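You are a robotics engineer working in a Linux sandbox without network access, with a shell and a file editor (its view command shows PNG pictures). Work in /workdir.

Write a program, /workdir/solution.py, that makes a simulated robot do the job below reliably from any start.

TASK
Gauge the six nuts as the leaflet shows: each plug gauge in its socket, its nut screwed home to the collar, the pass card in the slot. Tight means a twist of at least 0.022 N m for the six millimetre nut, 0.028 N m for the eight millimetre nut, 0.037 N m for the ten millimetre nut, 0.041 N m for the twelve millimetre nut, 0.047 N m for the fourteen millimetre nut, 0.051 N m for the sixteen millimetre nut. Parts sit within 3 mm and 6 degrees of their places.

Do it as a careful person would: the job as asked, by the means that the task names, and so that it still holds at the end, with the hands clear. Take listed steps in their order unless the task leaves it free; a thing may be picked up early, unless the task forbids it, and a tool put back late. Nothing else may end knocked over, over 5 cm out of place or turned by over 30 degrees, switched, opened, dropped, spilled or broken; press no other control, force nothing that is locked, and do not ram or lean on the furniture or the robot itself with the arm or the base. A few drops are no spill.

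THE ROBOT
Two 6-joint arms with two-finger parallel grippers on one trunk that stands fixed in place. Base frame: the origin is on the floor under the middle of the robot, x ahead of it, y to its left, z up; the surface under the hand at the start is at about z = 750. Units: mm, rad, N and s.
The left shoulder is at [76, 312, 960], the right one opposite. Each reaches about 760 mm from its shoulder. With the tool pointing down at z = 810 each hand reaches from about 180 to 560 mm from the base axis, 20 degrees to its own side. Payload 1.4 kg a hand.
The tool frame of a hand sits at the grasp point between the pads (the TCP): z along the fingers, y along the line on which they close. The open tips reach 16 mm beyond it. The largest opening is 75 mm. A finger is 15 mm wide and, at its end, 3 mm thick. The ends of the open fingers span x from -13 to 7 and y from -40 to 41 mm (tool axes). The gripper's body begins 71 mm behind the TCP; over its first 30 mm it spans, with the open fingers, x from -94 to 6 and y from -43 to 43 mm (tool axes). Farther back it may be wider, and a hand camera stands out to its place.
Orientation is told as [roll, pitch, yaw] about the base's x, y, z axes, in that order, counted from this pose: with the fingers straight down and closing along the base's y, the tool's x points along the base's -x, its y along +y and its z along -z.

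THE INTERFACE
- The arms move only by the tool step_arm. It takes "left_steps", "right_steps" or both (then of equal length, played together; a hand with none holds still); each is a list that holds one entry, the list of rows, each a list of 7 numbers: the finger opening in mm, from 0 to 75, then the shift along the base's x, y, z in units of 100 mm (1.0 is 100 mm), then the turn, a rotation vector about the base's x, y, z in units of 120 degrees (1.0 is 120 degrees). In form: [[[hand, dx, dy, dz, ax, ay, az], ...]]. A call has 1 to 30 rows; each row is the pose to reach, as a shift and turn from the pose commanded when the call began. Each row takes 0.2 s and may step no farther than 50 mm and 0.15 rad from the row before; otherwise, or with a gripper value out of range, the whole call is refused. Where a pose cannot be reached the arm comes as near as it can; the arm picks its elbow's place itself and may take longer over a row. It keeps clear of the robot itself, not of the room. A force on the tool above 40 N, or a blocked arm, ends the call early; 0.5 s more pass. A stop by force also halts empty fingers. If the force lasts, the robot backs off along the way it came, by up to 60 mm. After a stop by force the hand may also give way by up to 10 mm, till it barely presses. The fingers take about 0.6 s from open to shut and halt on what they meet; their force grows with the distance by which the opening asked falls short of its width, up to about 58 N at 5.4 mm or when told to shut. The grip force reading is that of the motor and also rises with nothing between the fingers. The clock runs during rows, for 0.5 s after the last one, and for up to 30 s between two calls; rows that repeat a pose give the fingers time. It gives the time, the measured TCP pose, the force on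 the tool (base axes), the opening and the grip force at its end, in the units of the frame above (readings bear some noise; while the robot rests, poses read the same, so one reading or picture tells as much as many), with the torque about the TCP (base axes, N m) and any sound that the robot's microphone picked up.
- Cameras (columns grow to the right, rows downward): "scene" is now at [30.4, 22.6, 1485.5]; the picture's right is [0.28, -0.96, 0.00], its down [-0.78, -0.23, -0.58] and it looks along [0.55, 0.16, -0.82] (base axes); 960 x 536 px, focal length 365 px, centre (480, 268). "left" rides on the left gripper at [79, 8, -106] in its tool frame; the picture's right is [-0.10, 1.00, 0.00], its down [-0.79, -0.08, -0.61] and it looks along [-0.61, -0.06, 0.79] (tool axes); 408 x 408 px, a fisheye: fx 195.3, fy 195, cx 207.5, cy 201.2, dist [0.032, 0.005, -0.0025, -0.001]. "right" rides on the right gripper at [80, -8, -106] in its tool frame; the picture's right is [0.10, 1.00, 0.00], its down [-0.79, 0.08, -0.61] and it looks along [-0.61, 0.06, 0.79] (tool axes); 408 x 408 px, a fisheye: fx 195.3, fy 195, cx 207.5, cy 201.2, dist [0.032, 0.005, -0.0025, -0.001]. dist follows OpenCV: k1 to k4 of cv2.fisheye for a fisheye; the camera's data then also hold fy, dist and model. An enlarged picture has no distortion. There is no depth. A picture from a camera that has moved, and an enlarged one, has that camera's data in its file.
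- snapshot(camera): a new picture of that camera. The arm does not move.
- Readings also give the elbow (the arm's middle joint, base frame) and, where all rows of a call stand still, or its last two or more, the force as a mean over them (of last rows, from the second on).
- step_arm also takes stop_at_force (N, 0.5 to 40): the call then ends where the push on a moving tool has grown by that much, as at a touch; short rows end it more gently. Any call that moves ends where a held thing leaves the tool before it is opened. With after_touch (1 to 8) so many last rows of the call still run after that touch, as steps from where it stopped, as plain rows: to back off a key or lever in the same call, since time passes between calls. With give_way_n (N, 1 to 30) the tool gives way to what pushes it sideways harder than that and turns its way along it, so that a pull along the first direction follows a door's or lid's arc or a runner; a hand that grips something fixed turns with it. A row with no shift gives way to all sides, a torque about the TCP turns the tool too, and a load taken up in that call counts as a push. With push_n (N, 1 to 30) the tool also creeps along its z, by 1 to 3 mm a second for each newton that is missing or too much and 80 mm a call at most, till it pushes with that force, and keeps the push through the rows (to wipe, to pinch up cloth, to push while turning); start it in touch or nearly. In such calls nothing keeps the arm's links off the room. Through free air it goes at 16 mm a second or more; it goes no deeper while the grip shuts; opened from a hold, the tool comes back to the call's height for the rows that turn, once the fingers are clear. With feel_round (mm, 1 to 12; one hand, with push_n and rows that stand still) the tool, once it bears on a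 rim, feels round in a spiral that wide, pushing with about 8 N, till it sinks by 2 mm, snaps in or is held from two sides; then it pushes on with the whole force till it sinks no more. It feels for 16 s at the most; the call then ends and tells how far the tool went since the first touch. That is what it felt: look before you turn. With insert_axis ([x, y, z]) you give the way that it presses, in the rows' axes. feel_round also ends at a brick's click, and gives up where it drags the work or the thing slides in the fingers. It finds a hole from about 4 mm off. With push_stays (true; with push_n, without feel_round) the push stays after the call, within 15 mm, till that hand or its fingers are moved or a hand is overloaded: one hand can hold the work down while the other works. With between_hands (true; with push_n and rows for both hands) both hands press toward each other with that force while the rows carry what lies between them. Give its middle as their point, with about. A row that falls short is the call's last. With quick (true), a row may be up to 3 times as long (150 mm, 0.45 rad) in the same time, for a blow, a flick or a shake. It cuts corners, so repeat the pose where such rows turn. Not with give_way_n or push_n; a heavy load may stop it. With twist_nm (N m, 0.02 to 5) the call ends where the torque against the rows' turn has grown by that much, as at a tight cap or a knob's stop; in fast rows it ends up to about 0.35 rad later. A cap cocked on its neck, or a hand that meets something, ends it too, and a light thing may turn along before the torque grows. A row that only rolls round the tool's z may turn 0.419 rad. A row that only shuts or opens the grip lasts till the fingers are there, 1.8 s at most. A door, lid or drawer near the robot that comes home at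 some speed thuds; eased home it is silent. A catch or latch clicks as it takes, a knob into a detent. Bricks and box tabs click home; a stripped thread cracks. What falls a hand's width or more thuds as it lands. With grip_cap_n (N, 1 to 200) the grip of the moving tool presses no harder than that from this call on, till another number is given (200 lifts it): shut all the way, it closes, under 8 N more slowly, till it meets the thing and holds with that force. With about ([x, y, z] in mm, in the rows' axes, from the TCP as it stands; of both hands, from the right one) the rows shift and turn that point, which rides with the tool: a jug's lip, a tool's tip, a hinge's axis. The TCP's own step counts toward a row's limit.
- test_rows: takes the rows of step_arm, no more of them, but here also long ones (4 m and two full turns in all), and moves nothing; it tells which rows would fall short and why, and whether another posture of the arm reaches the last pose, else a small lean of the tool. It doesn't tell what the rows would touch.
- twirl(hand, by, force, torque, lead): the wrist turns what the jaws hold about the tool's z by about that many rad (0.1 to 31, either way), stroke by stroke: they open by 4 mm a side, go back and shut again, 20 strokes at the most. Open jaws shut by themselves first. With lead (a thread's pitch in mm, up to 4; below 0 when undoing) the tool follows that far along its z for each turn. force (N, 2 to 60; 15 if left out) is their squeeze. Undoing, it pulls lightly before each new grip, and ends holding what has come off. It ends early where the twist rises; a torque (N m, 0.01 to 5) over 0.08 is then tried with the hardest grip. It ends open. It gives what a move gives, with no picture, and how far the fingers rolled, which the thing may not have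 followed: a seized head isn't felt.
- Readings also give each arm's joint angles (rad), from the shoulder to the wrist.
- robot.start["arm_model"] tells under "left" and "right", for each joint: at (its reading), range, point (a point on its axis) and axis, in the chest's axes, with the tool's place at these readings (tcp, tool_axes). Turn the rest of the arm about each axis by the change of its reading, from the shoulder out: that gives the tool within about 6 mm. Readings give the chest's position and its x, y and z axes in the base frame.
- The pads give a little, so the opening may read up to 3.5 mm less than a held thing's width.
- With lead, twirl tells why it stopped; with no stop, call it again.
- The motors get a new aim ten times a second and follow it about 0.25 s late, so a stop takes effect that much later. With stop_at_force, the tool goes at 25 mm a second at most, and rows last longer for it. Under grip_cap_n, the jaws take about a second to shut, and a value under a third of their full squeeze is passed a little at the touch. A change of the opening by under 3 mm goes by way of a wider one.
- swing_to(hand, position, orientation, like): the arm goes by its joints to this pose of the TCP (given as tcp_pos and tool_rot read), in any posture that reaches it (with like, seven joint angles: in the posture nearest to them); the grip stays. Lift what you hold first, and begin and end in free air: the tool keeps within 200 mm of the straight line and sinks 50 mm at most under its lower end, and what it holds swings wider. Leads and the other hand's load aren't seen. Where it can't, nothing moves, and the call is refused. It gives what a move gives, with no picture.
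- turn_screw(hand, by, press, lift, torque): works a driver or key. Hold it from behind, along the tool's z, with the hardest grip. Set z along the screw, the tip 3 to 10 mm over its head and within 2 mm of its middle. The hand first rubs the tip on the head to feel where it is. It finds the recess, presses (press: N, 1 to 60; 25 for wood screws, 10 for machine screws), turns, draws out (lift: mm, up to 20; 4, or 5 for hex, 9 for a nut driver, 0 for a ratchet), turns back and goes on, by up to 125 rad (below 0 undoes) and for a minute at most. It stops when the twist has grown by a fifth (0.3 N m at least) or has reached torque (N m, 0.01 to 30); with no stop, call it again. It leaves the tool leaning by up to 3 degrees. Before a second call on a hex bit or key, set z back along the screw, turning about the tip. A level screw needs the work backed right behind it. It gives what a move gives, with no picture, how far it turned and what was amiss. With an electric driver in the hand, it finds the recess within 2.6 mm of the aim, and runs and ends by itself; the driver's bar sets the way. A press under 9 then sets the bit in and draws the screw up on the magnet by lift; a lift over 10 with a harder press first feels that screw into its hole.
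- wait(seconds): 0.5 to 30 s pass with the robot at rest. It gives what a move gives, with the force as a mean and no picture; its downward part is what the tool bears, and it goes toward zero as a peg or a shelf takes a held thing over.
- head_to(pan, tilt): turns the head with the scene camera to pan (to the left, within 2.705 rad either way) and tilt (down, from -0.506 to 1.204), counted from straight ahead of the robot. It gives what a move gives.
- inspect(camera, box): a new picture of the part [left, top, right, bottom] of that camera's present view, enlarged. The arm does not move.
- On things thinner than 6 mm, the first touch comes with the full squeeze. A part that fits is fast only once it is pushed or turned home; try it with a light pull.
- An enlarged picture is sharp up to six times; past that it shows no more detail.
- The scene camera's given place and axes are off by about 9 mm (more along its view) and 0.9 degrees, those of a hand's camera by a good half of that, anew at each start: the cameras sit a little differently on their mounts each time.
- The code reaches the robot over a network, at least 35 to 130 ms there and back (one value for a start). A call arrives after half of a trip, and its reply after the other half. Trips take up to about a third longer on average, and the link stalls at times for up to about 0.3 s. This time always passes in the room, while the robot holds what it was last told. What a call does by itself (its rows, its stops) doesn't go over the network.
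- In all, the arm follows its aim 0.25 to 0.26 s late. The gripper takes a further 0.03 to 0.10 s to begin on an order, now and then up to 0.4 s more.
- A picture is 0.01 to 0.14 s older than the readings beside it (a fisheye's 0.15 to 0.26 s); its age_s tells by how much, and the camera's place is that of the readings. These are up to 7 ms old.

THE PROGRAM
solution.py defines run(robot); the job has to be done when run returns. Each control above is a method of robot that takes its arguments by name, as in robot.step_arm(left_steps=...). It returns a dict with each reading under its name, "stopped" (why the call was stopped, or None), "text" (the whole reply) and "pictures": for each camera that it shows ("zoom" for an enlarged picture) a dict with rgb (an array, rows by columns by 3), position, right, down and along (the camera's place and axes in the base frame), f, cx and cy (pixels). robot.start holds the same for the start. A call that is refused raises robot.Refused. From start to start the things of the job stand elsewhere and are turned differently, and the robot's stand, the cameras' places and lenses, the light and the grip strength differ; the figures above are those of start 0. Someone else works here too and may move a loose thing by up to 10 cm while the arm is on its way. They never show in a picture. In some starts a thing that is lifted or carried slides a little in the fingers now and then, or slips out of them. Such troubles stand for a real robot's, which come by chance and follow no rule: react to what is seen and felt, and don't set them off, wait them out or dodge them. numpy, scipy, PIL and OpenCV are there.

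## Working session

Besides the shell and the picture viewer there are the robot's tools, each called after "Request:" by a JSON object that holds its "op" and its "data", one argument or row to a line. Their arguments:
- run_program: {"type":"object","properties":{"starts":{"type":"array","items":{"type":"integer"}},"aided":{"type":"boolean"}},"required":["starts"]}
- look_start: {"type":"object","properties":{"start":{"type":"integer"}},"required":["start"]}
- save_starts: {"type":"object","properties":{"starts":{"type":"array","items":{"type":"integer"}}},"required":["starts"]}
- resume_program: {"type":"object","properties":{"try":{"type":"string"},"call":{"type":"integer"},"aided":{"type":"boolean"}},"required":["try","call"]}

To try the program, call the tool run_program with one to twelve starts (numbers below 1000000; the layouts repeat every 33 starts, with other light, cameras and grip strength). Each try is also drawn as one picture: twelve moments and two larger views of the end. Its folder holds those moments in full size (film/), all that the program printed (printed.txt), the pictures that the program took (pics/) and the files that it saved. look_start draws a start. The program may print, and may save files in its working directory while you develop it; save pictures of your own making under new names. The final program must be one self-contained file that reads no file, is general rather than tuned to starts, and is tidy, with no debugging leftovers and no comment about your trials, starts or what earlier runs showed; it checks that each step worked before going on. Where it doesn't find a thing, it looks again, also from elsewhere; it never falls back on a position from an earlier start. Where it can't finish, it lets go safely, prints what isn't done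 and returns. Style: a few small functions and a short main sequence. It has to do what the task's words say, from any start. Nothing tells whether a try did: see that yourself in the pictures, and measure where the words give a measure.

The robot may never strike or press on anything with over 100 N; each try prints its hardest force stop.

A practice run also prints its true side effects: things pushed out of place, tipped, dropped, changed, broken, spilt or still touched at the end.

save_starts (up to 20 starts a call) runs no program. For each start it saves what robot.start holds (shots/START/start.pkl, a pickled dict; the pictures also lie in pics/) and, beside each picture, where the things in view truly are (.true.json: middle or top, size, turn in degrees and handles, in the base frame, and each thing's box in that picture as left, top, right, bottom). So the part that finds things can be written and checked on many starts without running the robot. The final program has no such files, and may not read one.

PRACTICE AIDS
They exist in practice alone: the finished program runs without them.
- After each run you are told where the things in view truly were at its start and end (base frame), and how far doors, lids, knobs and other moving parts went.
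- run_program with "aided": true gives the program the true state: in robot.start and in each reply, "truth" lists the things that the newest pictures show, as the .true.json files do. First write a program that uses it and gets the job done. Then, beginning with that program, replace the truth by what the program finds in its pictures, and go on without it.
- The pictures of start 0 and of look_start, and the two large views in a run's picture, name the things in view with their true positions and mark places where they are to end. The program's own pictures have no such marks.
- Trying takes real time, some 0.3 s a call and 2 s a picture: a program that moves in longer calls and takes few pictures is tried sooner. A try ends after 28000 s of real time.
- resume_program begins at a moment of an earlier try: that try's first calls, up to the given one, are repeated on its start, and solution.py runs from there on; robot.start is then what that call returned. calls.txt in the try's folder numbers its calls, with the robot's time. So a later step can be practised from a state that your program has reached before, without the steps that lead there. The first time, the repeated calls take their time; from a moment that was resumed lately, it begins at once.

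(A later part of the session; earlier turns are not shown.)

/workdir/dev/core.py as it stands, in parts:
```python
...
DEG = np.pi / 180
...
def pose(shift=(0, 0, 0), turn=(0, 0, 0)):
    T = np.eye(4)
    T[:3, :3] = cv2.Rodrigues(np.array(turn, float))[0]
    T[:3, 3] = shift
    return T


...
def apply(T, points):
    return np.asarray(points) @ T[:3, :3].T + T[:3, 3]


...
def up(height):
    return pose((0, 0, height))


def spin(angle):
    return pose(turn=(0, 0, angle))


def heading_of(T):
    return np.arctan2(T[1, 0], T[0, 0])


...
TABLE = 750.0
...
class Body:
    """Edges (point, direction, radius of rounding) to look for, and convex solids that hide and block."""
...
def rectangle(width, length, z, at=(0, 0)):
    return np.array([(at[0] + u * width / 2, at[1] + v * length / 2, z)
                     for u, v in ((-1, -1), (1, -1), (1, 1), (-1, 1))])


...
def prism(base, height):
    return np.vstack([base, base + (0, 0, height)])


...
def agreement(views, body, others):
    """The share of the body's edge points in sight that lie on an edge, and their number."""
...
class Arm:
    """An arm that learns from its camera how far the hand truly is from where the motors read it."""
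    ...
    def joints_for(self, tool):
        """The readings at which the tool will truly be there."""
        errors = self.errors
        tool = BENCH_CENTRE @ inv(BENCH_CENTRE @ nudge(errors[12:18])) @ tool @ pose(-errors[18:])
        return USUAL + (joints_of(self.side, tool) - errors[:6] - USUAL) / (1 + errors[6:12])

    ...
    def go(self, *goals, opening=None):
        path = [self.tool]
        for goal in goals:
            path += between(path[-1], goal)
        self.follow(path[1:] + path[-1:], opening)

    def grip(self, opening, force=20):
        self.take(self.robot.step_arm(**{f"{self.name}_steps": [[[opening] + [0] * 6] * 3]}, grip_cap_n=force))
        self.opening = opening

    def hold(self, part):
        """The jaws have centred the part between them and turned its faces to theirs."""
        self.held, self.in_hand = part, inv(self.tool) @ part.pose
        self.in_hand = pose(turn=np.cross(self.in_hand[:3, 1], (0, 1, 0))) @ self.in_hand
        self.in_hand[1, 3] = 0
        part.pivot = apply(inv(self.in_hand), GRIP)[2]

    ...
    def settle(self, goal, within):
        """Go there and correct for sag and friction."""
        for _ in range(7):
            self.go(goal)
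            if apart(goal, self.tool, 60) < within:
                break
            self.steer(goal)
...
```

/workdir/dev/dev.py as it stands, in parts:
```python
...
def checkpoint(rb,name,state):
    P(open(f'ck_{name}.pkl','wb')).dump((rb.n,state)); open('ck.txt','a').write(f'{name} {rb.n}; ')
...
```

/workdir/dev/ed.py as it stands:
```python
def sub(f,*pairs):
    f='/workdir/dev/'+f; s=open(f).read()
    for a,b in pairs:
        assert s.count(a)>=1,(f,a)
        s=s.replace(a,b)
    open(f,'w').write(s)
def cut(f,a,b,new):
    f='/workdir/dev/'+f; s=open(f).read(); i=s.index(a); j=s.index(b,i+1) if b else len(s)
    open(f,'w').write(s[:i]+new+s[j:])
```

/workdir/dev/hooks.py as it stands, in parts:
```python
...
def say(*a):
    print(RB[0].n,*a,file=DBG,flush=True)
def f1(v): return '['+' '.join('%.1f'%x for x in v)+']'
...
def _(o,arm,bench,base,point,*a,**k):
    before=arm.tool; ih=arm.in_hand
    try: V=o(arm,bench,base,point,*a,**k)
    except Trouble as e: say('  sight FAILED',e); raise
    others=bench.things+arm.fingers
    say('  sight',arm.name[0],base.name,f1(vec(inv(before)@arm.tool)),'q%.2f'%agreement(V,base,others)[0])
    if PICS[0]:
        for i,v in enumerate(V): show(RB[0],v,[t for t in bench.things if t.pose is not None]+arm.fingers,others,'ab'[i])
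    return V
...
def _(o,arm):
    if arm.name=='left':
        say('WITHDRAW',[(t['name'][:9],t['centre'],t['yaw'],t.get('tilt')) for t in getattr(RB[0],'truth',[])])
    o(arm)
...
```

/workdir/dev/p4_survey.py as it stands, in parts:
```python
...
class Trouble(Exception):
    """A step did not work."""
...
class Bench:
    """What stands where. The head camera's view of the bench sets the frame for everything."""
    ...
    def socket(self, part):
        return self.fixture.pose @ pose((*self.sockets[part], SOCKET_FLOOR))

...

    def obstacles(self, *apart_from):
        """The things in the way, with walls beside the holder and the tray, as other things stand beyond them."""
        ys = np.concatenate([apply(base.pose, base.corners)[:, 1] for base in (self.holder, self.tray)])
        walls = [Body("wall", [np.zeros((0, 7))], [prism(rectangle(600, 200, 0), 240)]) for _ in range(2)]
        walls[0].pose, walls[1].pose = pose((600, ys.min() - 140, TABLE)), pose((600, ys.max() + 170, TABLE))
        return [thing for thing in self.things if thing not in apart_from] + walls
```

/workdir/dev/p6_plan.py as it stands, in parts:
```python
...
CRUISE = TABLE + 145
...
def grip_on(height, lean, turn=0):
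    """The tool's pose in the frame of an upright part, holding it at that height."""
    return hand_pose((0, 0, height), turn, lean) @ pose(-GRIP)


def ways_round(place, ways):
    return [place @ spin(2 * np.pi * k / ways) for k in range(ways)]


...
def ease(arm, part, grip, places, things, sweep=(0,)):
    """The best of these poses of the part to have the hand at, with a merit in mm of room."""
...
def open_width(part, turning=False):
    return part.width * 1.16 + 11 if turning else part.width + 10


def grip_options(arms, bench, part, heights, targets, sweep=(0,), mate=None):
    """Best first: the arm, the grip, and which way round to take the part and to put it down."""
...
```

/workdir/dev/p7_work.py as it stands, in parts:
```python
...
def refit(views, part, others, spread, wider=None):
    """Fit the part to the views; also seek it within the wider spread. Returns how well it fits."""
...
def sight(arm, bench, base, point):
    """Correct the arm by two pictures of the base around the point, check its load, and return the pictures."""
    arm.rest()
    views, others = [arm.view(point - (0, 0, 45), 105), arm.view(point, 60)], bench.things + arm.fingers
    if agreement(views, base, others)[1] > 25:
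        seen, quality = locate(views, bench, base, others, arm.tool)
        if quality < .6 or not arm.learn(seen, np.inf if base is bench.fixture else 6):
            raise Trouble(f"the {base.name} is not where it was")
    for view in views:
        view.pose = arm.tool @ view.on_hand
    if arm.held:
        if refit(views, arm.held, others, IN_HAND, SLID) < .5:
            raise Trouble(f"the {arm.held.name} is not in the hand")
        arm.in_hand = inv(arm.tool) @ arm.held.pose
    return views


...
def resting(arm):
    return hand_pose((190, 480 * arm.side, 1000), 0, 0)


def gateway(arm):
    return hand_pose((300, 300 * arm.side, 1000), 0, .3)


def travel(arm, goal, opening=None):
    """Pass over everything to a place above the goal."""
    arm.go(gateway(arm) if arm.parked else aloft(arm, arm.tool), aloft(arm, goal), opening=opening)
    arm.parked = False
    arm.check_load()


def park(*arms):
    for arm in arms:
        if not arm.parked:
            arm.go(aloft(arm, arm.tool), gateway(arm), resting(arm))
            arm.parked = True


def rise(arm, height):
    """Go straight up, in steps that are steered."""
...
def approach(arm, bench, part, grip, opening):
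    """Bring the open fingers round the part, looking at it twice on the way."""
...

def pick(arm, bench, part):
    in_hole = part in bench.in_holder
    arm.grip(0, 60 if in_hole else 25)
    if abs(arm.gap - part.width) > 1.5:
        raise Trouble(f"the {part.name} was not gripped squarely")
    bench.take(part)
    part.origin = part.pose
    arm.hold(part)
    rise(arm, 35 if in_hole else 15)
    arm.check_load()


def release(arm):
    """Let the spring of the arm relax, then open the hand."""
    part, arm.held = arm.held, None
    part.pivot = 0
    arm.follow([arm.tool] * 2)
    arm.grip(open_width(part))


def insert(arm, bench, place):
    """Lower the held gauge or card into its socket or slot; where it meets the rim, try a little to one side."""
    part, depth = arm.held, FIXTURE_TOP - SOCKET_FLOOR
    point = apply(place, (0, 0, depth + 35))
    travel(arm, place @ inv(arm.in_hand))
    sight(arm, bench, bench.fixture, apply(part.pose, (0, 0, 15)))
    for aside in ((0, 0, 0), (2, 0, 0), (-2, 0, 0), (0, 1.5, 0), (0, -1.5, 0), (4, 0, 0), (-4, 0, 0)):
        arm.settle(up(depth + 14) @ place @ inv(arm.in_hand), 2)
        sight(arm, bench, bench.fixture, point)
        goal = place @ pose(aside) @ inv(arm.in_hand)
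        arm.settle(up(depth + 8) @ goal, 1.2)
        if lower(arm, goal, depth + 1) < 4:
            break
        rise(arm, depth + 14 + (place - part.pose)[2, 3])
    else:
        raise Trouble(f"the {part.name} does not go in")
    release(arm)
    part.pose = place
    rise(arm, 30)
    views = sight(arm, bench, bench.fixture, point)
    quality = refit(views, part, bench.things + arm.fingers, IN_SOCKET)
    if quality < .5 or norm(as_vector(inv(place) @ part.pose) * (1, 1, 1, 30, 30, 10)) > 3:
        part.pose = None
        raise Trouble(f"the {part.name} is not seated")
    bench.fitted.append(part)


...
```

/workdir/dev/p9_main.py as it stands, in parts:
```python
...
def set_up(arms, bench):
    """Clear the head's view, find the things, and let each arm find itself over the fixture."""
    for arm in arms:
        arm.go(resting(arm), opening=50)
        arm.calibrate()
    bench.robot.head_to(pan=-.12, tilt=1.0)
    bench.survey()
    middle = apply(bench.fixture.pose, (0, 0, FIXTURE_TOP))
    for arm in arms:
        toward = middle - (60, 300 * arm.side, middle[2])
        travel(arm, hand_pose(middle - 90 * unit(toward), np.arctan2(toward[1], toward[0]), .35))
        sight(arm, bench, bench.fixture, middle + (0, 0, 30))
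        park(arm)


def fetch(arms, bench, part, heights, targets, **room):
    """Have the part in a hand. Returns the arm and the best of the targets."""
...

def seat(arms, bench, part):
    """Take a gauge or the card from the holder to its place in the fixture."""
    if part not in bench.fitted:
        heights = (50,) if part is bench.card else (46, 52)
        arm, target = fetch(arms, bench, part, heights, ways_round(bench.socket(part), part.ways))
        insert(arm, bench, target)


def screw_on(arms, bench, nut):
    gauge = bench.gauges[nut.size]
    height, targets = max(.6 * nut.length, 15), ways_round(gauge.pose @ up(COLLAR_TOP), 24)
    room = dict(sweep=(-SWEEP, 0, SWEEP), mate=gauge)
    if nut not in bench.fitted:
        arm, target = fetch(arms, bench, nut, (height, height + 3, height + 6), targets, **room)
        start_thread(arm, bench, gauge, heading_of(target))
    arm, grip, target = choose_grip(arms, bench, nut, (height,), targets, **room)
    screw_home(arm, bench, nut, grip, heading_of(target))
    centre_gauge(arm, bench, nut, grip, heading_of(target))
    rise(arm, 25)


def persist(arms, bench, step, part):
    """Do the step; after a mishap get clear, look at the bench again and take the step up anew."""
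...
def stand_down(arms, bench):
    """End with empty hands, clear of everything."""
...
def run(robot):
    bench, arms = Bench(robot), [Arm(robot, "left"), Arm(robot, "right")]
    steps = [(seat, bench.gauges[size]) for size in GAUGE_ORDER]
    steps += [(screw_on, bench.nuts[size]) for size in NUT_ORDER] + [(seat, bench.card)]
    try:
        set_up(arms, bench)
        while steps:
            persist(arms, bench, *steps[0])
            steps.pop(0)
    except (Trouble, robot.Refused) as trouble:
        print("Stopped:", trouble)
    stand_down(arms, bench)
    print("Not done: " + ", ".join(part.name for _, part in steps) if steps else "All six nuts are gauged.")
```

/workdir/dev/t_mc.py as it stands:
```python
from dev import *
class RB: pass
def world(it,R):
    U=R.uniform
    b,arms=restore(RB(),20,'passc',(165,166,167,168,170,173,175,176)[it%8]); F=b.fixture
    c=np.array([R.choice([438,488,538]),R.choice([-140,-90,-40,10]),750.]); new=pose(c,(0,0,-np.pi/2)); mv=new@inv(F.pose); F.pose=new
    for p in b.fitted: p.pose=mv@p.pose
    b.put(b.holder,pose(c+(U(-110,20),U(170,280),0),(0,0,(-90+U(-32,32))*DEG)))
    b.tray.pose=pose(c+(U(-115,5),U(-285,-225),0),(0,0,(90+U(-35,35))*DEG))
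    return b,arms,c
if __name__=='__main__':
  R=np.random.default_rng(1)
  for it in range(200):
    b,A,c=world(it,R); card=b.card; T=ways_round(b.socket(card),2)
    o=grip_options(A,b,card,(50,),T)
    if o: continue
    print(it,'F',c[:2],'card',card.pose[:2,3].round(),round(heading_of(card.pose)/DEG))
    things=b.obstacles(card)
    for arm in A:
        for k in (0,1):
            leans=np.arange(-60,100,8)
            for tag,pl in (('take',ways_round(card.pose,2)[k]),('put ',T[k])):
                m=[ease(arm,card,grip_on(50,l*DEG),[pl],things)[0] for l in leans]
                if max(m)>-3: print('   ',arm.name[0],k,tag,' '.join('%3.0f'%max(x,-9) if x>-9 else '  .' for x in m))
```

View /workdir/pics/a.png

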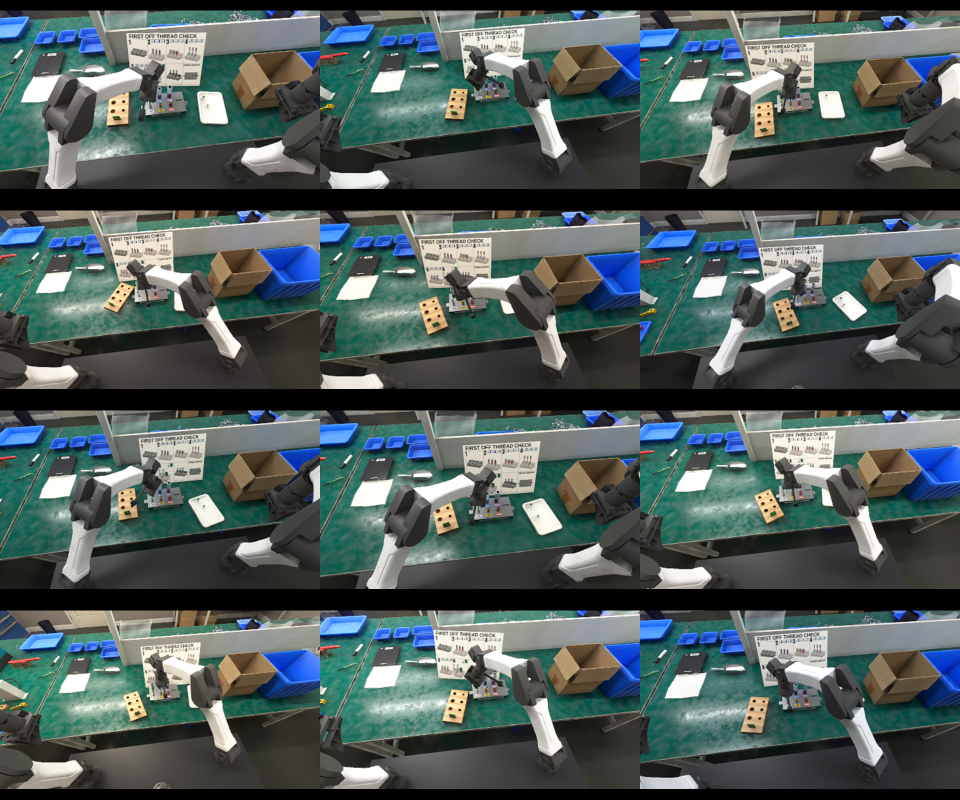

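```bash
cd /workdir/dev; cat > /tmp/w/e3.py <<'E'
import sys; sys.path.insert(0,'/workdir/dev')
from ed import *
cut('p4_survey.py','    def obstacles(',None,'''    def obstacles(self, *apart_from):
        """The things in the way, with a wall to the right of the tray, where boxes stand."""
        wall = Body("wall", [np.zeros((0, 7))], [prism(rectangle(600, 200, 0), 240)])
        wall.pose = pose((600, apply(self.tray.pose, self.tray.corners)[:, 1].min() - 140, TABLE))
        return [thing for thing in self.things if thing not in apart_from] + [wall]


''')
sub('p7_work.py',('''    if agreement(views, base, others)[1] > 25:''','''    if base and agreement(views, base, others)[1] > 25:'''),
 ('''    in_hole = part in bench.in_holder
    arm.grip(0, 60 if in_hole else 25)
    if abs(arm.gap - part.width) > 1.5:
        raise Trouble(f"the {part.name} was not gripped squarely")
''','''    close_on(arm, part, 60 if part in bench.in_holder else 25)
'''),('rise(arm, 35 if in_hole else 15)','rise(arm, 35)'),
 ('def pick(arm','''def close_on(arm, part, force):
    arm.grip(0, force)
    if abs(arm.gap - part.width) > 1.5:
        raise Trouble(f"the {part.name} was not gripped squarely")


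def pick(arm'''),
 ('def insert(arm','''def hand_over(giver, taker, bench):
    """Pass the card on in the air between the arms."""
    card, meeting = giver.held, pose((350, 0, CRUISE), (0, 0, -giver.side * np.pi / 2))
    travel(giver, meeting @ inv(giver.in_hand))
    giver.settle(meeting @ inv(giver.in_hand), 2)
    sight(giver, bench, None, apply(card.pose, (0, 0, 35)))
    card.pose, taker.parked = card.pose @ spin(np.pi), False
    taker.go(gateway(taker), card.pose @ HALF_GRIP @ up(-80), opening=22)
    for back in (45, 25):
        taker.settle(card.pose @ HALF_GRIP @ up(-back), 2)
        views = sight(taker, bench, None, apply(card.pose, (0, 0, 35)))
        if refit(views, card, giver.fingers + taker.fingers, (2, 2, 2, .015, .015, .015), (4, 4, 4, .02, .02, .02)) < .5:
            raise Trouble("the card is not seen by the other hand")
    taker.settle(card.pose @ HALF_GRIP, 1.2)
    close_on(taker, card, 60)
    release(giver)
    taker.hold(card)
    giver.go(giver.tool @ up(-70), gateway(giver), resting(giver))
    giver.parked = True


def insert(arm'''))
sub('p6_plan.py',('def ways_round(','HALF_GRIP = pose((-11, 0, 0)) @ grip_on(45, 45 * DEG)  # leaves the far half of the card to another hand\n\n\ndef ways_round('))
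cut('p9_main.py','def seat(','def screw_on','''def seat_gauge(arms, bench, gauge):
    if gauge not in bench.fitted:
        arm, target = fetch(arms, bench, gauge, (46, 52), ways_round(bench.socket(gauge), 6))
        insert(arm, bench, target)


def seat_card(arms, bench, card):
    """Where neither arm reaches both the holder and the slot, the left passes the card to the right."""
    (left, right), targets = arms, ways_round(bench.socket(card), 2)
    if card in bench.in_holder and not grip_options(arms, bench, card, (50,), targets):
        park(right)
        approach(left, bench, card, HALF_GRIP, open_width(card))
        pick(left, bench, card)
    if left.held and ease(left, card, inv(left.in_hand), targets, bench.obstacles(card))[0] < -3:
        hand_over(left, right, bench)
    if card not in bench.fitted:
        arm, target = fetch(arms, bench, card, (50,), targets)
        insert(arm, bench, target)


''')
sub('p9_main.py',('(seat, bench.gauges','(seat_gauge, bench.gauges'),('(seat, bench.card','(seat_card, bench.card'),
 ('                for arm in arms:\n                    withdraw','                for arm in reversed(arms):\n                    withdraw'),
 ('    for arm in arms:\n        for move','    for arm in reversed(arms):\n        for move'))
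sub('hooks.py',("if arm.name=='left':\n        say('WITHDRAW'","if arm.name=='right':\n        say('WITHDRAW'"),("'  sight',arm.name[0],base.name,f1(vec(inv(before)@arm.tool)),'q%.2f'%agreement(V,base,others)[0]","'  sight',arm.name[0],base and base.name,f1(vec(inv(before)@arm.tool)),base and 'q%.2f n%d'%agreement(V,base,others)"))
E
python3 /tmp/w/e3.py && ./build.sh; cd /tmp/w; cat > mc2.py <<'E'
import sys; sys.path.insert(0,'/workdir/dev')
from t_mc import *
R=np.random.default_rng(1); n=0
for it in range(400):
    b,A,c=world(it,R); card=b.card; T=ways_round(b.socket(card),2); things=b.obstacles(card)
    o=grip_options(A,b,card,(50,),T)
    m=[ease(A[0],card,HALF_GRIP,[card.pose],things)[0],ease(A[0],card,HALF_GRIP,T,things)[0],ease(A[1],card,HALF_GRIP,T[1:],things)[0]]
    if not o or min(m[0],m[2])<2: print(it,bool(o),c[:2],card.pose[:2,3].round(),round(heading_of(card.pose)/DEG),np.array(m).round())
for a in A: print(a.joints_for(pose((350,0,CRUISE),(0,0,-a.side*np.pi/2))@HALF_GRIP))
E
python3 mc2.py
cat > /workdir/solution.py <<'E'
import sys; sys.path.insert(0,'/workdir/dev')
from hooks import *
@session
def run(rb):
    bench, arms = Bench(rb), [Arm(rb, "left"), Arm(rb, "right")]
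    core.set_up(arms,bench); left,right=arms; card=bench.card
    for s in (16,14): core.persist(arms,bench,core.seat_gauge,bench.gauges[s])
    core.park(right); core.approach(left,bench,card,HALF_GRIP,14); core.pick(left,bench,card)
    checkpoint(rb,'picked',(bench,arms))
    core.hand_over(left,right,bench)
    core.persist(arms,bench,core.seat_card,card)
    core.stand_down(arms,bench)
E
```

```text
0 False [488. -40.] [430. 106.] -61 [ 11. -13.   8.]
7 True [488.  10.] [390. 294.] -110 [-16. -13.   8.]
11 False [488.  10.] [405. 263.] -80 [ 10. -12.   8.]
12 True [538.  10.] [360. 301.] -111 [-26. -12.   8.]
16 True [538. -90.] [452. 190.] -114 [ -5. -20.   8.]
19 False [538.  10.] [449. 255.] -84 [ 10. -21.   8.]
21 False [538.  10.] [425. 156.] -60 [ 11. -12.   8.]
41 True [488.  10.] [389. 286.] -112 [-23. -12.   8.]
42 False [488. -40.] [422. 145.] -74 [ 11. -12.   8.]
45 True [538.  10.] [440. 283.] -118 [-29. -12.   8.]
46 True [538.  10.] [356. 259.] -118 [-23. -12.   8.]
62 True [438. -40.] [324. 253.] -109 [-13. -12.   8.]
65 True [488. -90.] [380. 225.] -122 [-22. -11.   8.]
69 True [ 438. -140.] [295. 158.] -121 [ -4. -12.   8.]
78 True [488.  10.] [370. 241.] -116 [-16. -12.   8.]
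79 True [488.  10.] [336. 263.] -99 [  2. -13.   8.]
84 True [438.  10.] [282. 299.] -97 [-17. -12.   8.]
86 True [538.  10.] [475. 235.] -112 [ -8. -12.   8.]
97 True [488.  10.] [405. 288.] -93 [  1. -12.   8.]
98 True [438. -40.] [371. 238.] -104 [ -2. -12.   8.]
99 True [538.  10.] [365. 281.] -94 [  2. -21.   8.]
104 False [538.  10.] [443. 171.] -69 [ 11. -20.   8.]
107 True [438.  10.] [341. 297.] -105 [-18. -12.   8.]
110 True [538. -90.] [473. 221.] -120 [-16. -19.   8.]
111 True [488.  10.] [348. 292.] -102 [ -9. -13.   8.]
112 False [538.  10.] [417. 168.] -60 [ 11. -20.   8.]
116 True [488.  10.] [299. 248.] -104 [ -8. -12.   8.]
119 True [438.  10.] [345. 289.] -95 [  1. -13.   8.]
122 True [438. -90.] [283. 163.] -121 [ -4. -12.   8.]
126 True [538. -40.] [439. 176.] -114 [  1. -19.   8.]
127 False [538.  10.] [474. 200.] -74 [ 10. -20.   8.]
128 True [538. -90.] [464. 156.] -113 [ -1. -20.   8.]
133 False [538.  10.] [477. 270.] -79 [ 10. -12.   8.]
142 True [ 488. -140.] [381. 175.] -121 [ -7. -19.   8.]
152 True [538. -40.] [390. 184.] -120 [-11. -20.   8.]
156 True [438. -40.] [301. 245.] -114 [-19. -12.   8.]
157 True [438. -40.] [342. 265.] -107 [-17. -12.   8.]
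159 True [438.  10.] [306. 288.] -107 [-16. -13.   8.]
164 True [488. -40.] [424. 185.] -113 [ -2. -12.   8.]
165 True [438. -90.] [344. 207.] -119 [-16. -12.   8.]
167 True [438.  10.] [360. 223.] -120 [-14. -13.   8.]
168 False [538.  10.] [464. 304.] -101 [ -8. -20.   8.]
171 True [438.  10.] [325. 293.] -94 [ -4. -12.   8.]
173 True [438.  10.] [279. 222.] -113 [-15. -12.   8.]
175 False [538.  10.] [429. 242.] -63 [ 11. -20.   8.]
176 True [488. -40.] [305. 265.] -112 [-21. -13.   8.]
178 True [488. -40.] [311. 188.] -120 [-11. -12.   8.]
186 False [538.  10.] [414. 250.] -65 [ 11. -20.   8.]
192 True [488. -40.] [329. 178.] -117 [ -6. -13.   8.]
196 True [438. -40.] [331. 257.] -121 [-28. -12.   8.]
199 True [438. -90.] [329. 183.] -120 [ -5. -12.   8.]
208 True [538.  10.] [375. 217.] -116 [-13. -20.   8.]
209 True [488.  10.] [349. 279.] -96 [ -4. -12.   8.]
212 True [438.  10.] [378. 239.] -113 [-15. -12.   8.]
217 True [438.  10.] [265. 292.] -119 [-38. -12.   8.]
221 True [538. -40.] [414. 198.] -121 [-17. -19.   8.]
229 True [438.  10.] [263. 284.] -96 [-17. -12.   8.]
231 True [538. -90.] [379. 171.] -119 [ -1. -20.   8.]
232 True [488.  10.] [318. 294.] -102 [-15. -12.   8.]
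237 True [488.  10.] [355. 275.] -101 [-12. -12.   8.]
239 True [488. -40.] [359. 269.] -113 [-16.  -2.   8.]
245 True [438. -90.] [284. 204.] -115 [-11. -12.   8.]
246 True [538.  10.] [398. 261.] -112 [-15. -12.   8.]
248 False [538. -90.] [486.  83.] -58 [ 11. -20.   8.]
252 True [438. -40.] [329. 180.] -113 [  0. -12.   8.]
254 True [488. -40.] [327. 258.] -114 [-19. -12.   8.]
255 True [488. -90.] [381. 190.] -119 [ -7. -20.   8.]
264 True [538.  10.] [409. 216.] -106 [  1. -20.   8.]
267 True [438. -90.] [321. 213.] -110 [ -2. -12.   8.]
268 True [488. -40.] [336. 239.] -114 [-17. -12.   8.]
269 True [438. -90.] [324. 217.] -113 [-12. -12.   8.]
271 True [538. -40.] [443. 204.] -112 [  0. -20.   8.]
272 True [538. -40.] [405. 246.] -119 [-22. -20.   8.]
274 True [488.  10.] [344. 259.] -107 [-13. -12.   8.]
280 True [538.  10.] [438. 292.] -108 [-17. -20.   8.]
282 True [438. -90.] [376. 223.] -117 [-16. -12.   8.]
287 False [538.  10.] [433. 182.] -68 [ 11. -20.   8.]
294 True [488. -40.] [327. 221.] -106 [  1. -12.   8.]
297 True [438. -40.] [319. 203.] -118 [-11. -12.   8.]
298 True [488.  10.] [331. 267.] -106 [-14. -12.   8.]
301 True [438. -90.] [341. 193.] -112 [ -3. -12.   8.]
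308 True [488.  10.] [430. 298.] -117 [-29. -12.   8.]
312 True [ 538. -140.] [361. 178.] -120 [-10. -20.   8.]
313 False [538. -40.] [480. 180.] -69 [ 11. -20.   8.]
321 False [538. -40.] [465. 124.] -65 [ 11. -20.   8.]
322 True [538. -40.] [472. 249.] -108 [ -9. -20.   8.]
328 True [ 438. -140.] [270. 149.] -121 [  0. -20.   8.]
334 True [488. -90.] [347. 177.] -116 [ -0. -14.   8.]
335 False [538. -40.] [474. 185.] -71 [ 11. -20.   8.]
336 True [538. -40.] [395. 260.] -114 [-19. -20.   8.]
338 True [488. -40.] [402. 201.] -110 [ -2. -12.   8.]
359 True [538. -90.] [440. 220.] -117 [ -9. -20.   8.]
361 True [538. -90.] [486. 224.] -122 [-22. -20.   8.]
364 True [488.  10.] [339. 274.] -108 [-18. -12.   8.]
367 True [538. -90.] [384. 216.] -118 [-11. -20.   8.]
368 True [438.  10.] [310. 275.] -103 [-12. -12.   8.]
372 True [438.  10.] [281. 212.] -106 [  0. -12.   8.]
376 True [438. -40.] [372. 253.] -114 [-19. -12.   8.]
377 True [438. -40.] [385. 189.] -122 [-14. -12.   8.]
378 True [488. -40.] [338. 258.] -114 [-21. -12.   8.]
387 True [438. -40.] [314. 231.] -115 [-14. -12.   8.]
399 True [538.  10.] [413. 293.] -120 [-27. -20.   8.]
[-0.57  0.27  1.76  0.69 -0.69 -0.77]
[0.58 0.14 1.91 0.53 0.66 0.81]
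```

Request:
{"op": "run_program", "data": {
  "starts": [198,207,209],
  "aided": true
}}

```text
start 198: the program ran to its end; ended at 214 s after 178 calls; force stops 0; side effects: fo card is still touched; picture: runs/021_start198/film.png
truly, at the start (base frame, mm): white plug gauge middle [509.0, 216.0, 793.0], turned -70.0 degrees; yellow plug gauge middle [406.0, 179.0, 794.0], turned -70.0 degrees; red plug gauge middle [458.0, 198.0, 795.0], turned -70.0 degrees; green plug gauge middle [490.0, 269.0, 795.0], turned -70.0 degrees; blue plug gauge middle [387.0, 232.0, 796.0], turned -70.0 degrees; purple plug gauge middle [438.0, 250.0, 796.0], turned -70.0 degrees; green pass card middle [347.0, 188.0, 787.0], turned -70.0 degrees; six millimetre nut middle [450.0, -294.0, 762.0], turned 41.0 degrees; eight millimetre nut middle [506.0, -230.0, 765.0], turned -105.0 degrees; ten millimetre nut middle [539.0, -240.0, 768.0], turned -87.0 degrees; twelve millimetre nut middle [429.0, -245.0, 771.0], turned -87.0 degrees; fourteen millimetre nut middle [494.0, -279.0, 774.0], turned -77.0 degrees; sixteen millimetre nut middle [541.0, -292.0, 777.0], turned -87.0 degrees; small open cardboard box middle [503.0, -543.0, 867.0], turned 90.0 degrees; first off tray middle [485.0, -269.0, 758.0], turned -87.0 degrees; wooden gauge holder middle [425.0, 215.0, 763.0], turned -70.0 degrees
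truly, at the end (base frame, mm): white plug gauge middle [509.0, 216.0, 793.0], turned -70.0 degrees; yellow plug gauge middle [406.0, 179.0, 794.0], turned -70.0 degrees; red plug gauge middle [457.0, 198.0, 795.0], turned -70.0 degrees; green plug gauge middle [490.0, 269.0, 795.0], turned -70.0 degrees; blue plug gauge middle [526.0, 36.0, 797.0], turned -90.0 degrees; purple plug gauge middle [526.0, -20.0, 797.0], turned -90.0 degrees; green pass card middle [353.0, 37.0, 912.0], turned -86.0 degrees; six millimetre nut middle [450.0, -294.0, 762.0], turned 41.0 degrees; eight millimetre nut middle [506.0, -230.0, 765.0], turned -105.0 degrees; ten millimetre nut middle [539.0, -240.0, 768.0], turned -87.0 degrees; twelve millimetre nut middle [429.0, -245.0, 771.0], turned -87.0 degrees; fourteen millimetre nut middle [494.0, -279.0, 774.0], turned -77.0 degrees; sixteen millimetre nut middle [541.0, -292.0, 777.0], turned -87.0 degrees; wooden gauge holder middle [424.0, 215.0, 763.0], turned -70.0 degrees; first off tray middle [485.0, -269.0, 758.0], turned -87.0 degrees; leaflet middle [718.0, 47.0, 883.0], turned -94.0 degrees
EXC 178 Trouble('the pass card was not gripped squarely')
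calls 178 real 269

start 207: the program ran to its end; ended at 184 s after 137 calls; force stops 0; side effects: none; picture: runs/021_start207/film.png
truly, at the start (base frame, mm): white plug gauge middle [594.0, 161.0, 793.0], turned -120.0 degrees; yellow plug gauge middle [499.0, 216.0, 794.0], turned -120.0 degrees; red plug gauge middle [547.0, 189.0, 795.0], turned -120.0 degrees; green plug gauge middle [622.0, 209.0, 795.0], turned -120.0 degrees; blue plug gauge middle [527.0, 265.0, 796.0], turned -120.0 degrees; purple plug gauge middle [575.0, 237.0, 796.0], turned -120.0 degrees; green pass card middle [468.0, 267.0, 787.0], turned -120.0 degrees; six millimetre nut middle [420.0, -234.0, 762.0], turned -100.0 degrees; eight millimetre nut middle [483.0, -193.0, 765.0], turned -100.0 degrees; ten millimetre nut middle [537.0, -203.0, 768.0], turned -100.0 degrees; twelve millimetre nut middle [416.0, -181.0, 771.0], turned 129.0 degrees; fourteen millimetre nut middle [474.0, -244.0, 774.0], turned -100.0 degrees; sixteen millimetre nut middle [544.0, -249.0, 777.0], turned 18.0 degrees; small open cardboard box middle [553.0, -543.0, 867.0], turned 90.0 degrees; first off tray middle [478.0, -219.0, 758.0], turned -100.0 degrees; wooden gauge holder middle [539.0, 225.0, 763.0], turned -120.0 degrees
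truly, at the end (base frame, mm): white plug gauge middle [594.0, 161.0, 793.0], turned -120.0 degrees; yellow plug gauge middle [499.0, 216.0, 794.0], turned -120.0 degrees; red plug gauge middle [546.0, 189.0, 795.0], turned -120.0 degrees; green plug gauge middle [622.0, 209.0, 795.0], turned -120.0 degrees; blue plug gauge middle [576.0, 35.0, 797.0], turned -150.0 degrees; purple plug gauge middle [576.0, -20.0, 797.0], turned -150.0 degrees; green pass card middle [468.0, 267.0, 787.0], turned -120.0 degrees; six millimetre nut middle [420.0, -234.0, 762.0], turned -100.0 degrees; eight millimetre nut middle [483.0, -193.0, 765.0], turned -100.0 degrees; ten millimetre nut middle [537.0, -203.0, 768.0], turned -100.0 degrees; twelve millimetre nut middle [416.0, -181.0, 771.0], turned 129.0 degrees; fourteen millimetre nut middle [474.0, -244.0, 774.0], turned -100.0 degrees; sixteen millimetre nut middle [544.0, -249.0, 777.0], turned 18.0 degrees; wooden gauge holder middle [539.0, 225.0, 763.0], turned -120.0 degrees; leaflet middle [787.0, 32.0, 883.0], turned -88.0 degrees; small open cardboard box middle [553.0, -543.0, 867.0], turned 90.0 degrees
EXC 137 Trouble('the left arm fell short (out of reach)')
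calls 137 real 212

start 209: the program ran to its end; ended at 240 s after 182 calls; force stops 0; side effects: fo card is still touched; picture: runs/021_start209/film.png
truly, at the start (base frame, mm): white plug gauge middle [495.0, 130.0, 793.0], turned -101.0 degrees; yellow plug gauge middle [387.0, 151.0, 794.0], turned -101.0 degrees; red plug gauge middle [441.0, 140.0, 795.0], turned -101.0 degrees; green plug gauge middle [506.0, 185.0, 795.0], turned -101.0 degrees; blue plug gauge middle [398.0, 206.0, 796.0], turned -101.0 degrees; purple plug gauge middle [452.0, 195.0, 796.0], turned -101.0 degrees; green pass card middle [341.0, 188.0, 787.0], turned -101.0 degrees; six millimetre nut middle [442.0, -440.0, 762.0], turned 52.0 degrees; eight millimetre nut middle [460.0, -338.0, 765.0], turned 116.0 degrees; ten millimetre nut middle [514.0, -317.0, 768.0], turned -55.0 degrees; twelve millimetre nut middle [427.0, -390.0, 771.0], turned 128.0 degrees; fourteen millimetre nut middle [499.0, -391.0, 774.0], turned -55.0 degrees; sixteen millimetre nut middle [544.0, -359.0, 777.0], turned -55.0 degrees; small open cardboard box middle [503.0, -643.0, 867.0], turned 90.0 degrees; first off tray middle [484.0, -369.0, 758.0], turned -55.0 degrees; wooden gauge holder middle [422.0, 172.0, 763.0], turned -101.0 degrees
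truly, at the end (base frame, mm): white plug gauge middle [495.0, 130.0, 793.0], turned -101.0 degrees; yellow plug gauge middle [387.0, 150.0, 794.0], turned -101.0 degrees; red plug gauge middle [441.0, 140.0, 795.0], turned -101.0 degrees; green plug gauge middle [506.0, 185.0, 795.0], turned -101.0 degrees; blue plug gauge middle [526.0, -65.0, 797.0], turned -90.0 degrees; purple plug gauge middle [526.0, -120.0, 797.0], turned -149.0 degrees; green pass card middle [349.0, 21.0, 912.0], turned -86.0 degrees; six millimetre nut middle [442.0, -440.0, 762.0], turned 52.0 degrees; eight millimetre nut middle [460.0, -338.0, 765.0], turned 116.0 degrees; ten millimetre nut middle [514.0, -317.0, 768.0], turned -55.0 degrees; twelve millimetre nut middle [427.0, -390.0, 771.0], turned 128.0 degrees; fourteen millimetre nut middle [499.0, -391.0, 774.0], turned -55.0 degrees; sixteen millimetre nut middle [544.0, -359.0, 777.0], turned -55.0 degrees; wooden gauge holder middle [422.0, 172.0, 763.0], turned -101.0 degrees; leaflet middle [728.0, -76.0, 883.0], turned -88.0 degrees; first off tray middle [484.0, -369.0, 758.0], turned -55.0 degrees
EXC 182 Trouble('the pass card was not gripped squarely')
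calls 182 real 300
```

```bash
cd /workdir; ls; ls dev; wc -l dev/*.py; ls runs | tail -30
```

```text
dev
pics
runs
shots
solution.py
start0
__pycache__
arm0.py
build.sh
core.py
dev.py
dims.pkl
dims.py
dims2.py
ed.py
fing0.py
fing1.py
fix0.py
fix6.pkl
fix6.py
fric0.py
fric1.py
g.pkl
hooks.py
kin0.py
kin1.py
kin2.py
mont.py
ortho0.py
p1_geom.py
p2_models.py
p3_vision.py
p4_survey.py
p5_arm.py
p6_plan.py
p7_work.py
p8_nuts.py
p9_main.py
t_cal.py
t_card.py
t_lay.py
t_mc.py
t_pic.py
t_plan.py
t_rest.py
t_sur.py
t_wide.py
tools.py
util.py
vis0.py
vm.py
    83 dev/arm0.py
  1332 dev/core.py
    43 dev/dev.py
    22 dev/dims.py
    48 dev/dims2.py
     9 dev/ed.py
    34 dev/fing0.py
    78 dev/fing1.py
    37 dev/fix0.py
    24 dev/fix6.py
    19 dev/fric0.py
    13 dev/fric1.py
   110 dev/hooks.py
    23 dev/kin0.py
    47 dev/kin1.py
    23 dev/kin2.py
    16 dev/mont.py
    13 dev/ortho0.py
    69 dev/p1_geom.py
   139 dev/p2_models.py
   150 dev/p3_vision.py
   209 dev/p4_survey.py
   205 dev/p5_arm.py
   106 dev/p6_plan.py
   228 dev/p7_work.py
   124 dev/p8_nuts.py
   102 dev/p9_main.py
    32 dev/t_cal.py
    18 dev/t_card.py
     6 dev/t_lay.py
    24 dev/t_mc.py
     5 dev/t_pic.py
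    23 dev/t_plan.py
    12 dev/t_rest.py
    18 dev/t_sur.py
    12 dev/t_wide.py
    27 dev/tools.py
    16 dev/util.py
   106 dev/vis0.py
    10 dev/vm.py
  3615 total
017_start136
017_start137
017_start138
017_start139
017_start140
017_start141
017_start142
017_start143
018_start108
018_start137
018_start138
018_start139
018_start165
018_start166
019_start165
020_start136
020_start138
020_start139
020_start141
020_start165
020_start166
020_start167
020_start168
020_start170
020_start173
020_start175
020_start176
021_start198
021_start207
021_start209
```

```bash
cd /workdir/dev; cat build.sh; cat p1_geom.py p2_models.py
```

```text
#!/bin/bash
cd /workdir/dev; cat p[0-9]*_*.py > core.py
from itertools import product

import cv2
import numpy as np
from numpy.linalg import inv, norm
from scipy.spatial import ConvexHull
from scipy.spatial.transform import Rotation

DEG = np.pi / 180
RANDOM = np.random.default_rng(0)


# ---------------------------------------------------------------- poses (4 x 4, mm)

def pose(shift=(0, 0, 0), turn=(0, 0, 0)):
    T = np.eye(4)
    T[:3, :3] = cv2.Rodrigues(np.array(turn, float))[0]
    T[:3, 3] = shift
    return T


def nudge(x):
    return pose(x[:3], x[3:6])


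def as_vector(T):
    return np.r_[T[:3, 3], Rotation.from_matrix(T[:3, :3]).as_rotvec()]


def apart(a, b, lever=100):
    """The distance between two poses, with their turn counted at the end of a lever."""
    return norm(as_vector(inv(a) @ b) * np.repeat((1, lever), 3))


def apply(T, points):
    return np.asarray(points) @ T[:3, :3].T + T[:3, 3]


def unit(v):
    return v / np.maximum(norm(v, axis=-1, keepdims=True), 1e-9)


def up(height):
    return pose((0, 0, height))


def spin(angle):
    return pose(turn=(0, 0, angle))


def heading_of(T):
    return np.arctan2(T[1, 0], T[0, 0])


def wrap(angle, period=2 * np.pi):
    return (angle + period / 2) % period - period / 2


def solve(misfit, start, spread, tolerance, rounds=3):
    """Robust least squares; the unknowns are expected within `spread` of zero."""
    x = np.array(start, float)
    for _ in range(rounds):
        r = misfit(x)
        J = np.stack([(misfit(x + 1e-4 * e) - r) / 1e-4 for e in np.eye(len(x))], 1)
        weighted = J.T / (1 + (r / tolerance) ** 2)
        x -= np.linalg.solve(weighted @ J + np.diag(spread ** -2.0), weighted @ r + x / spread ** 2)
    return x


# ---------------------------------------------------------------- shapes of the things

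TABLE = 750.0
SIZES = (6, 8, 10, 12, 14, 16)
PITCH = dict(zip(SIZES, (1.0, 1.25, 1.5, 1.75, 2.0, 2.0)))
NUT_FLATS = dict(zip(SIZES, (10, 13, 17, 19, 22, 24)))
SOCKETS = dict(zip(SIZES, [(u, v) for v in (-22, 38) for u in (-80, -25, 30)]))
SLOT = (82.2, 8)
HOLES = dict(zip(SIZES, ((28, 80), (28, -30), (28, 25), (-28, 80), (-28, -30), (-28, 25))))
CARD_HOLE = (0, -82)
FIXTURE_TOP, SOCKET_FLOOR, HOLDER_TOP, HOLE_FLOOR, TRAY_FLOOR = 32.0, 7.0, 26.0, 6.0, 3.0
HEX_LENGTH, COLLAR_TOP = 60.0, 68.0


class Body:
    """Edges (point, direction, radius of rounding) to look for, and convex solids that hide and block."""
    pivot = 0  # the height about which it tilts

    def __init__(self, name, edges, solids, width=0, ways=6, skin=.15, size=0):
        self.name, self.size, self.edges = name, size, np.vstack(edges)
        self.pose = self.origin = None
        self.skin = skin  # edges that lie no deeper than this in its own solids are in sight
        self.width, self.ways = width, ways  # across the faces to grip, and how many such faces there are
        self.planes = [np.unique(ConvexHull(s).equations.round(4), axis=0) for s in solids]
        self.corners = np.vstack(solids)
        self.length = self.corners[:, 2].max()

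    def outline(self, eye):
        point, along, radius = self.edges[:, :3], self.edges[:, 3:6], self.edges[:, 6:]
        bulge = radius * unit(np.cross(along, apply(inv(self.pose), eye) - point))
        sharp = bulge[:, 2] > -2.5  # the underside of a rounded rim fades into its shadow
        return (point + bulge)[sharp], along[sharp]


def ngon(radius, z, count=12, at=(0, 0)):
    angle = np.arange(count) * 2 * np.pi / count
    return np.c_[at[0] + radius * np.cos(angle), at[1] + radius * np.sin(angle), np.full(count, z)]


def hexagon(flats, z, at=(0, 0)):
    return ngon(flats / 3 ** .5, z, 6, at)


def rectangle(width, length, z, at=(0, 0)):
    return np.array([(at[0] + u * width / 2, at[1] + v * length / 2, z)
                     for u, v in ((-1, -1), (1, -1), (1, 1), (-1, 1))])


def lines(starts, ends, count, trim=.15, radius=0):
    starts, ends = np.array(starts, float), np.array(ends, float)
    share = np.linspace(trim, 1 - trim, count)[:, None, None]
    points = (starts + share * (ends - starts)).reshape(-1, 3)
    return np.c_[points, np.tile(unit(ends - starts), (count, 1)), np.full(len(points), radius)]


def loop(corners, count, trim=.15, radius=0):
    return lines(corners, np.roll(corners, -1, 0), count, trim, radius)


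def circle(radius, z, count=20, at=(0, 0)):
    points = ngon(radius, z, count, at)
    return np.c_[points, unit(np.cross((0, 0, 1), points - (*at, z))), np.zeros(count)]


def barrel(radius, low, high, count):
    return np.vstack([lines([(0, 0, low)], [(0, 0, high)], count, .2, r) for r in (radius, -radius)])


def prism(base, height):
    return np.vstack([base, base + (0, 0, height)])


def make_fixture():
    z = FIXTURE_TOP
    edges = [loop(rectangle(219.2, 129.2, z), 30, .03), loop(rectangle(38, 7.5, z, SLOT), 4, .25)]
    for size, (u, v) in SOCKETS.items():
        edges += [loop(hexagon(size + 8.45, z, (u, v)), 3, .25), loop(rectangle(30, 13, z, (u, v - 23.9)), 5)]
    return Body("fixture", edges, [prism(rectangle(220, 130, 0), z)])


def make_holder():
    z = HOLDER_TOP
    edges = [loop(rectangle(109.4, 219.4, z), 40, .03)]
    edges += [circle((size + 5) / 3 ** .5 + 1.5, z, 16, at) for size, at in HOLES.items()]
    return Body("holder", edges, [prism(rectangle(110, 220, 0), z)])


def make_tray():
    rim = 7.5
    arcs = [centre + np.roll(ngon(13, 0, 16), 8 - 4 * k, 0)[:5] for k, centre in enumerate(rectangle(106.4, 166.4, 9.6))]
    edges = [lines(arc[:-1], arc[1:], 2, .25, rim) for arc in arcs]
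    edges.append(lines([arc[-1] for arc in arcs], [arc[0] for arc in arcs[1:] + arcs[:1]], 40, .02, rim))
    rings = np.array([rectangle(width, width + 60, z) for width, z in ((104, 3), (124, 16), (145, 16), (145, 3))])
    walls = [rings[:, [k - 1, k]].reshape(-1, 3) for k in range(4)]
    return Body("tray", edges, [prism(rectangle(120, 180, 0), TRAY_FLOOR), *walls], skin=20)


def gauge_length(size):
    return COLLAR_TOP + 2 + 5 * PITCH[size]


def make_gauge(size):
    flats, top = size + 5, gauge_length(size)
    hexed, collar, wide, thread = HEX_LENGTH, COLLAR_TOP, size / 2 + 1.7, size / 2 - .23
    tip = .48 * PITCH[size]
    edges = [lines(hexagon(flats, 0), hexagon(flats, hexed), 14, .05), loop(hexagon(flats, .5), 4, .25),
             barrel(wide, hexed, collar, 5), barrel(thread, collar, top - tip, 4),
             circle(wide, hexed), circle(wide, collar), circle(thread - tip, top)]
    solids = [prism(hexagon(flats, 0), hexed), prism(ngon(wide, hexed), collar - hexed),
              np.vstack([ngon(thread, collar), ngon(thread, top - tip), ngon(thread - tip, top)])]
    return Body(f"M{size} gauge", edges, solids, flats, size=size)


def make_nut(size):
    flats, length = NUT_FLATS[size], 3 * size
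    cut = .06 * flats
    face = flats / 2 - .23
    edges = [lines(hexagon(flats, cut), hexagon(flats, length - cut), 12, .08),
             circle(face, 0, 30), circle(face, length, 30), circle(size * .51, length, 24)]
    solid = np.vstack([ngon(face, 0), hexagon(flats, cut), hexagon(flats, length - cut), ngon(face, length)])
    return Body(f"M{size} nut", edges, [solid], flats, size=size)


def make_card():
    foot, top = rectangle(34, 4, 0), rectangle(34, 4, 62)
    return Body("pass card", [lines(foot, top, 14, .05), loop(foot, 8), loop(top, 8)], [np.vstack([foot, top])], 4, 2)


def make_finger(side):
    """One finger in the tool's frame, with the hand shut."""
    flip = (1, side, 1)
    starts = np.array([(-2.8, .1, 17.6), (-17, 0, 2.8), (5.9, 3.7, 10), (6.2, 7.5, -11.9), (5, .2, 16.2)]) * flip
    ends = np.array([(-17, 0, 2.8), (-52.8, 2.4, -37.2), (6.2, 7.5, -11.9), (6.8, 25.2, -55.7), (5, 3, 17.4)]) * flip
    edges = [lines([a], [b], count, .1) for a, b, count in zip(starts, ends, (5, 14, 10, 12, 4))]
    tip, waist, root = (np.array([(x, y, z) for x in (back, 6.5) for y in (0, thick)]) * flip
                        for back, thick, z in ((-1, 3, 16), (-29, 7.5, -12), (-83, 31, -71)))
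    return Body("finger", edges, [np.vstack([tip, waist]), np.vstack([waist, root])], skin=20)
```

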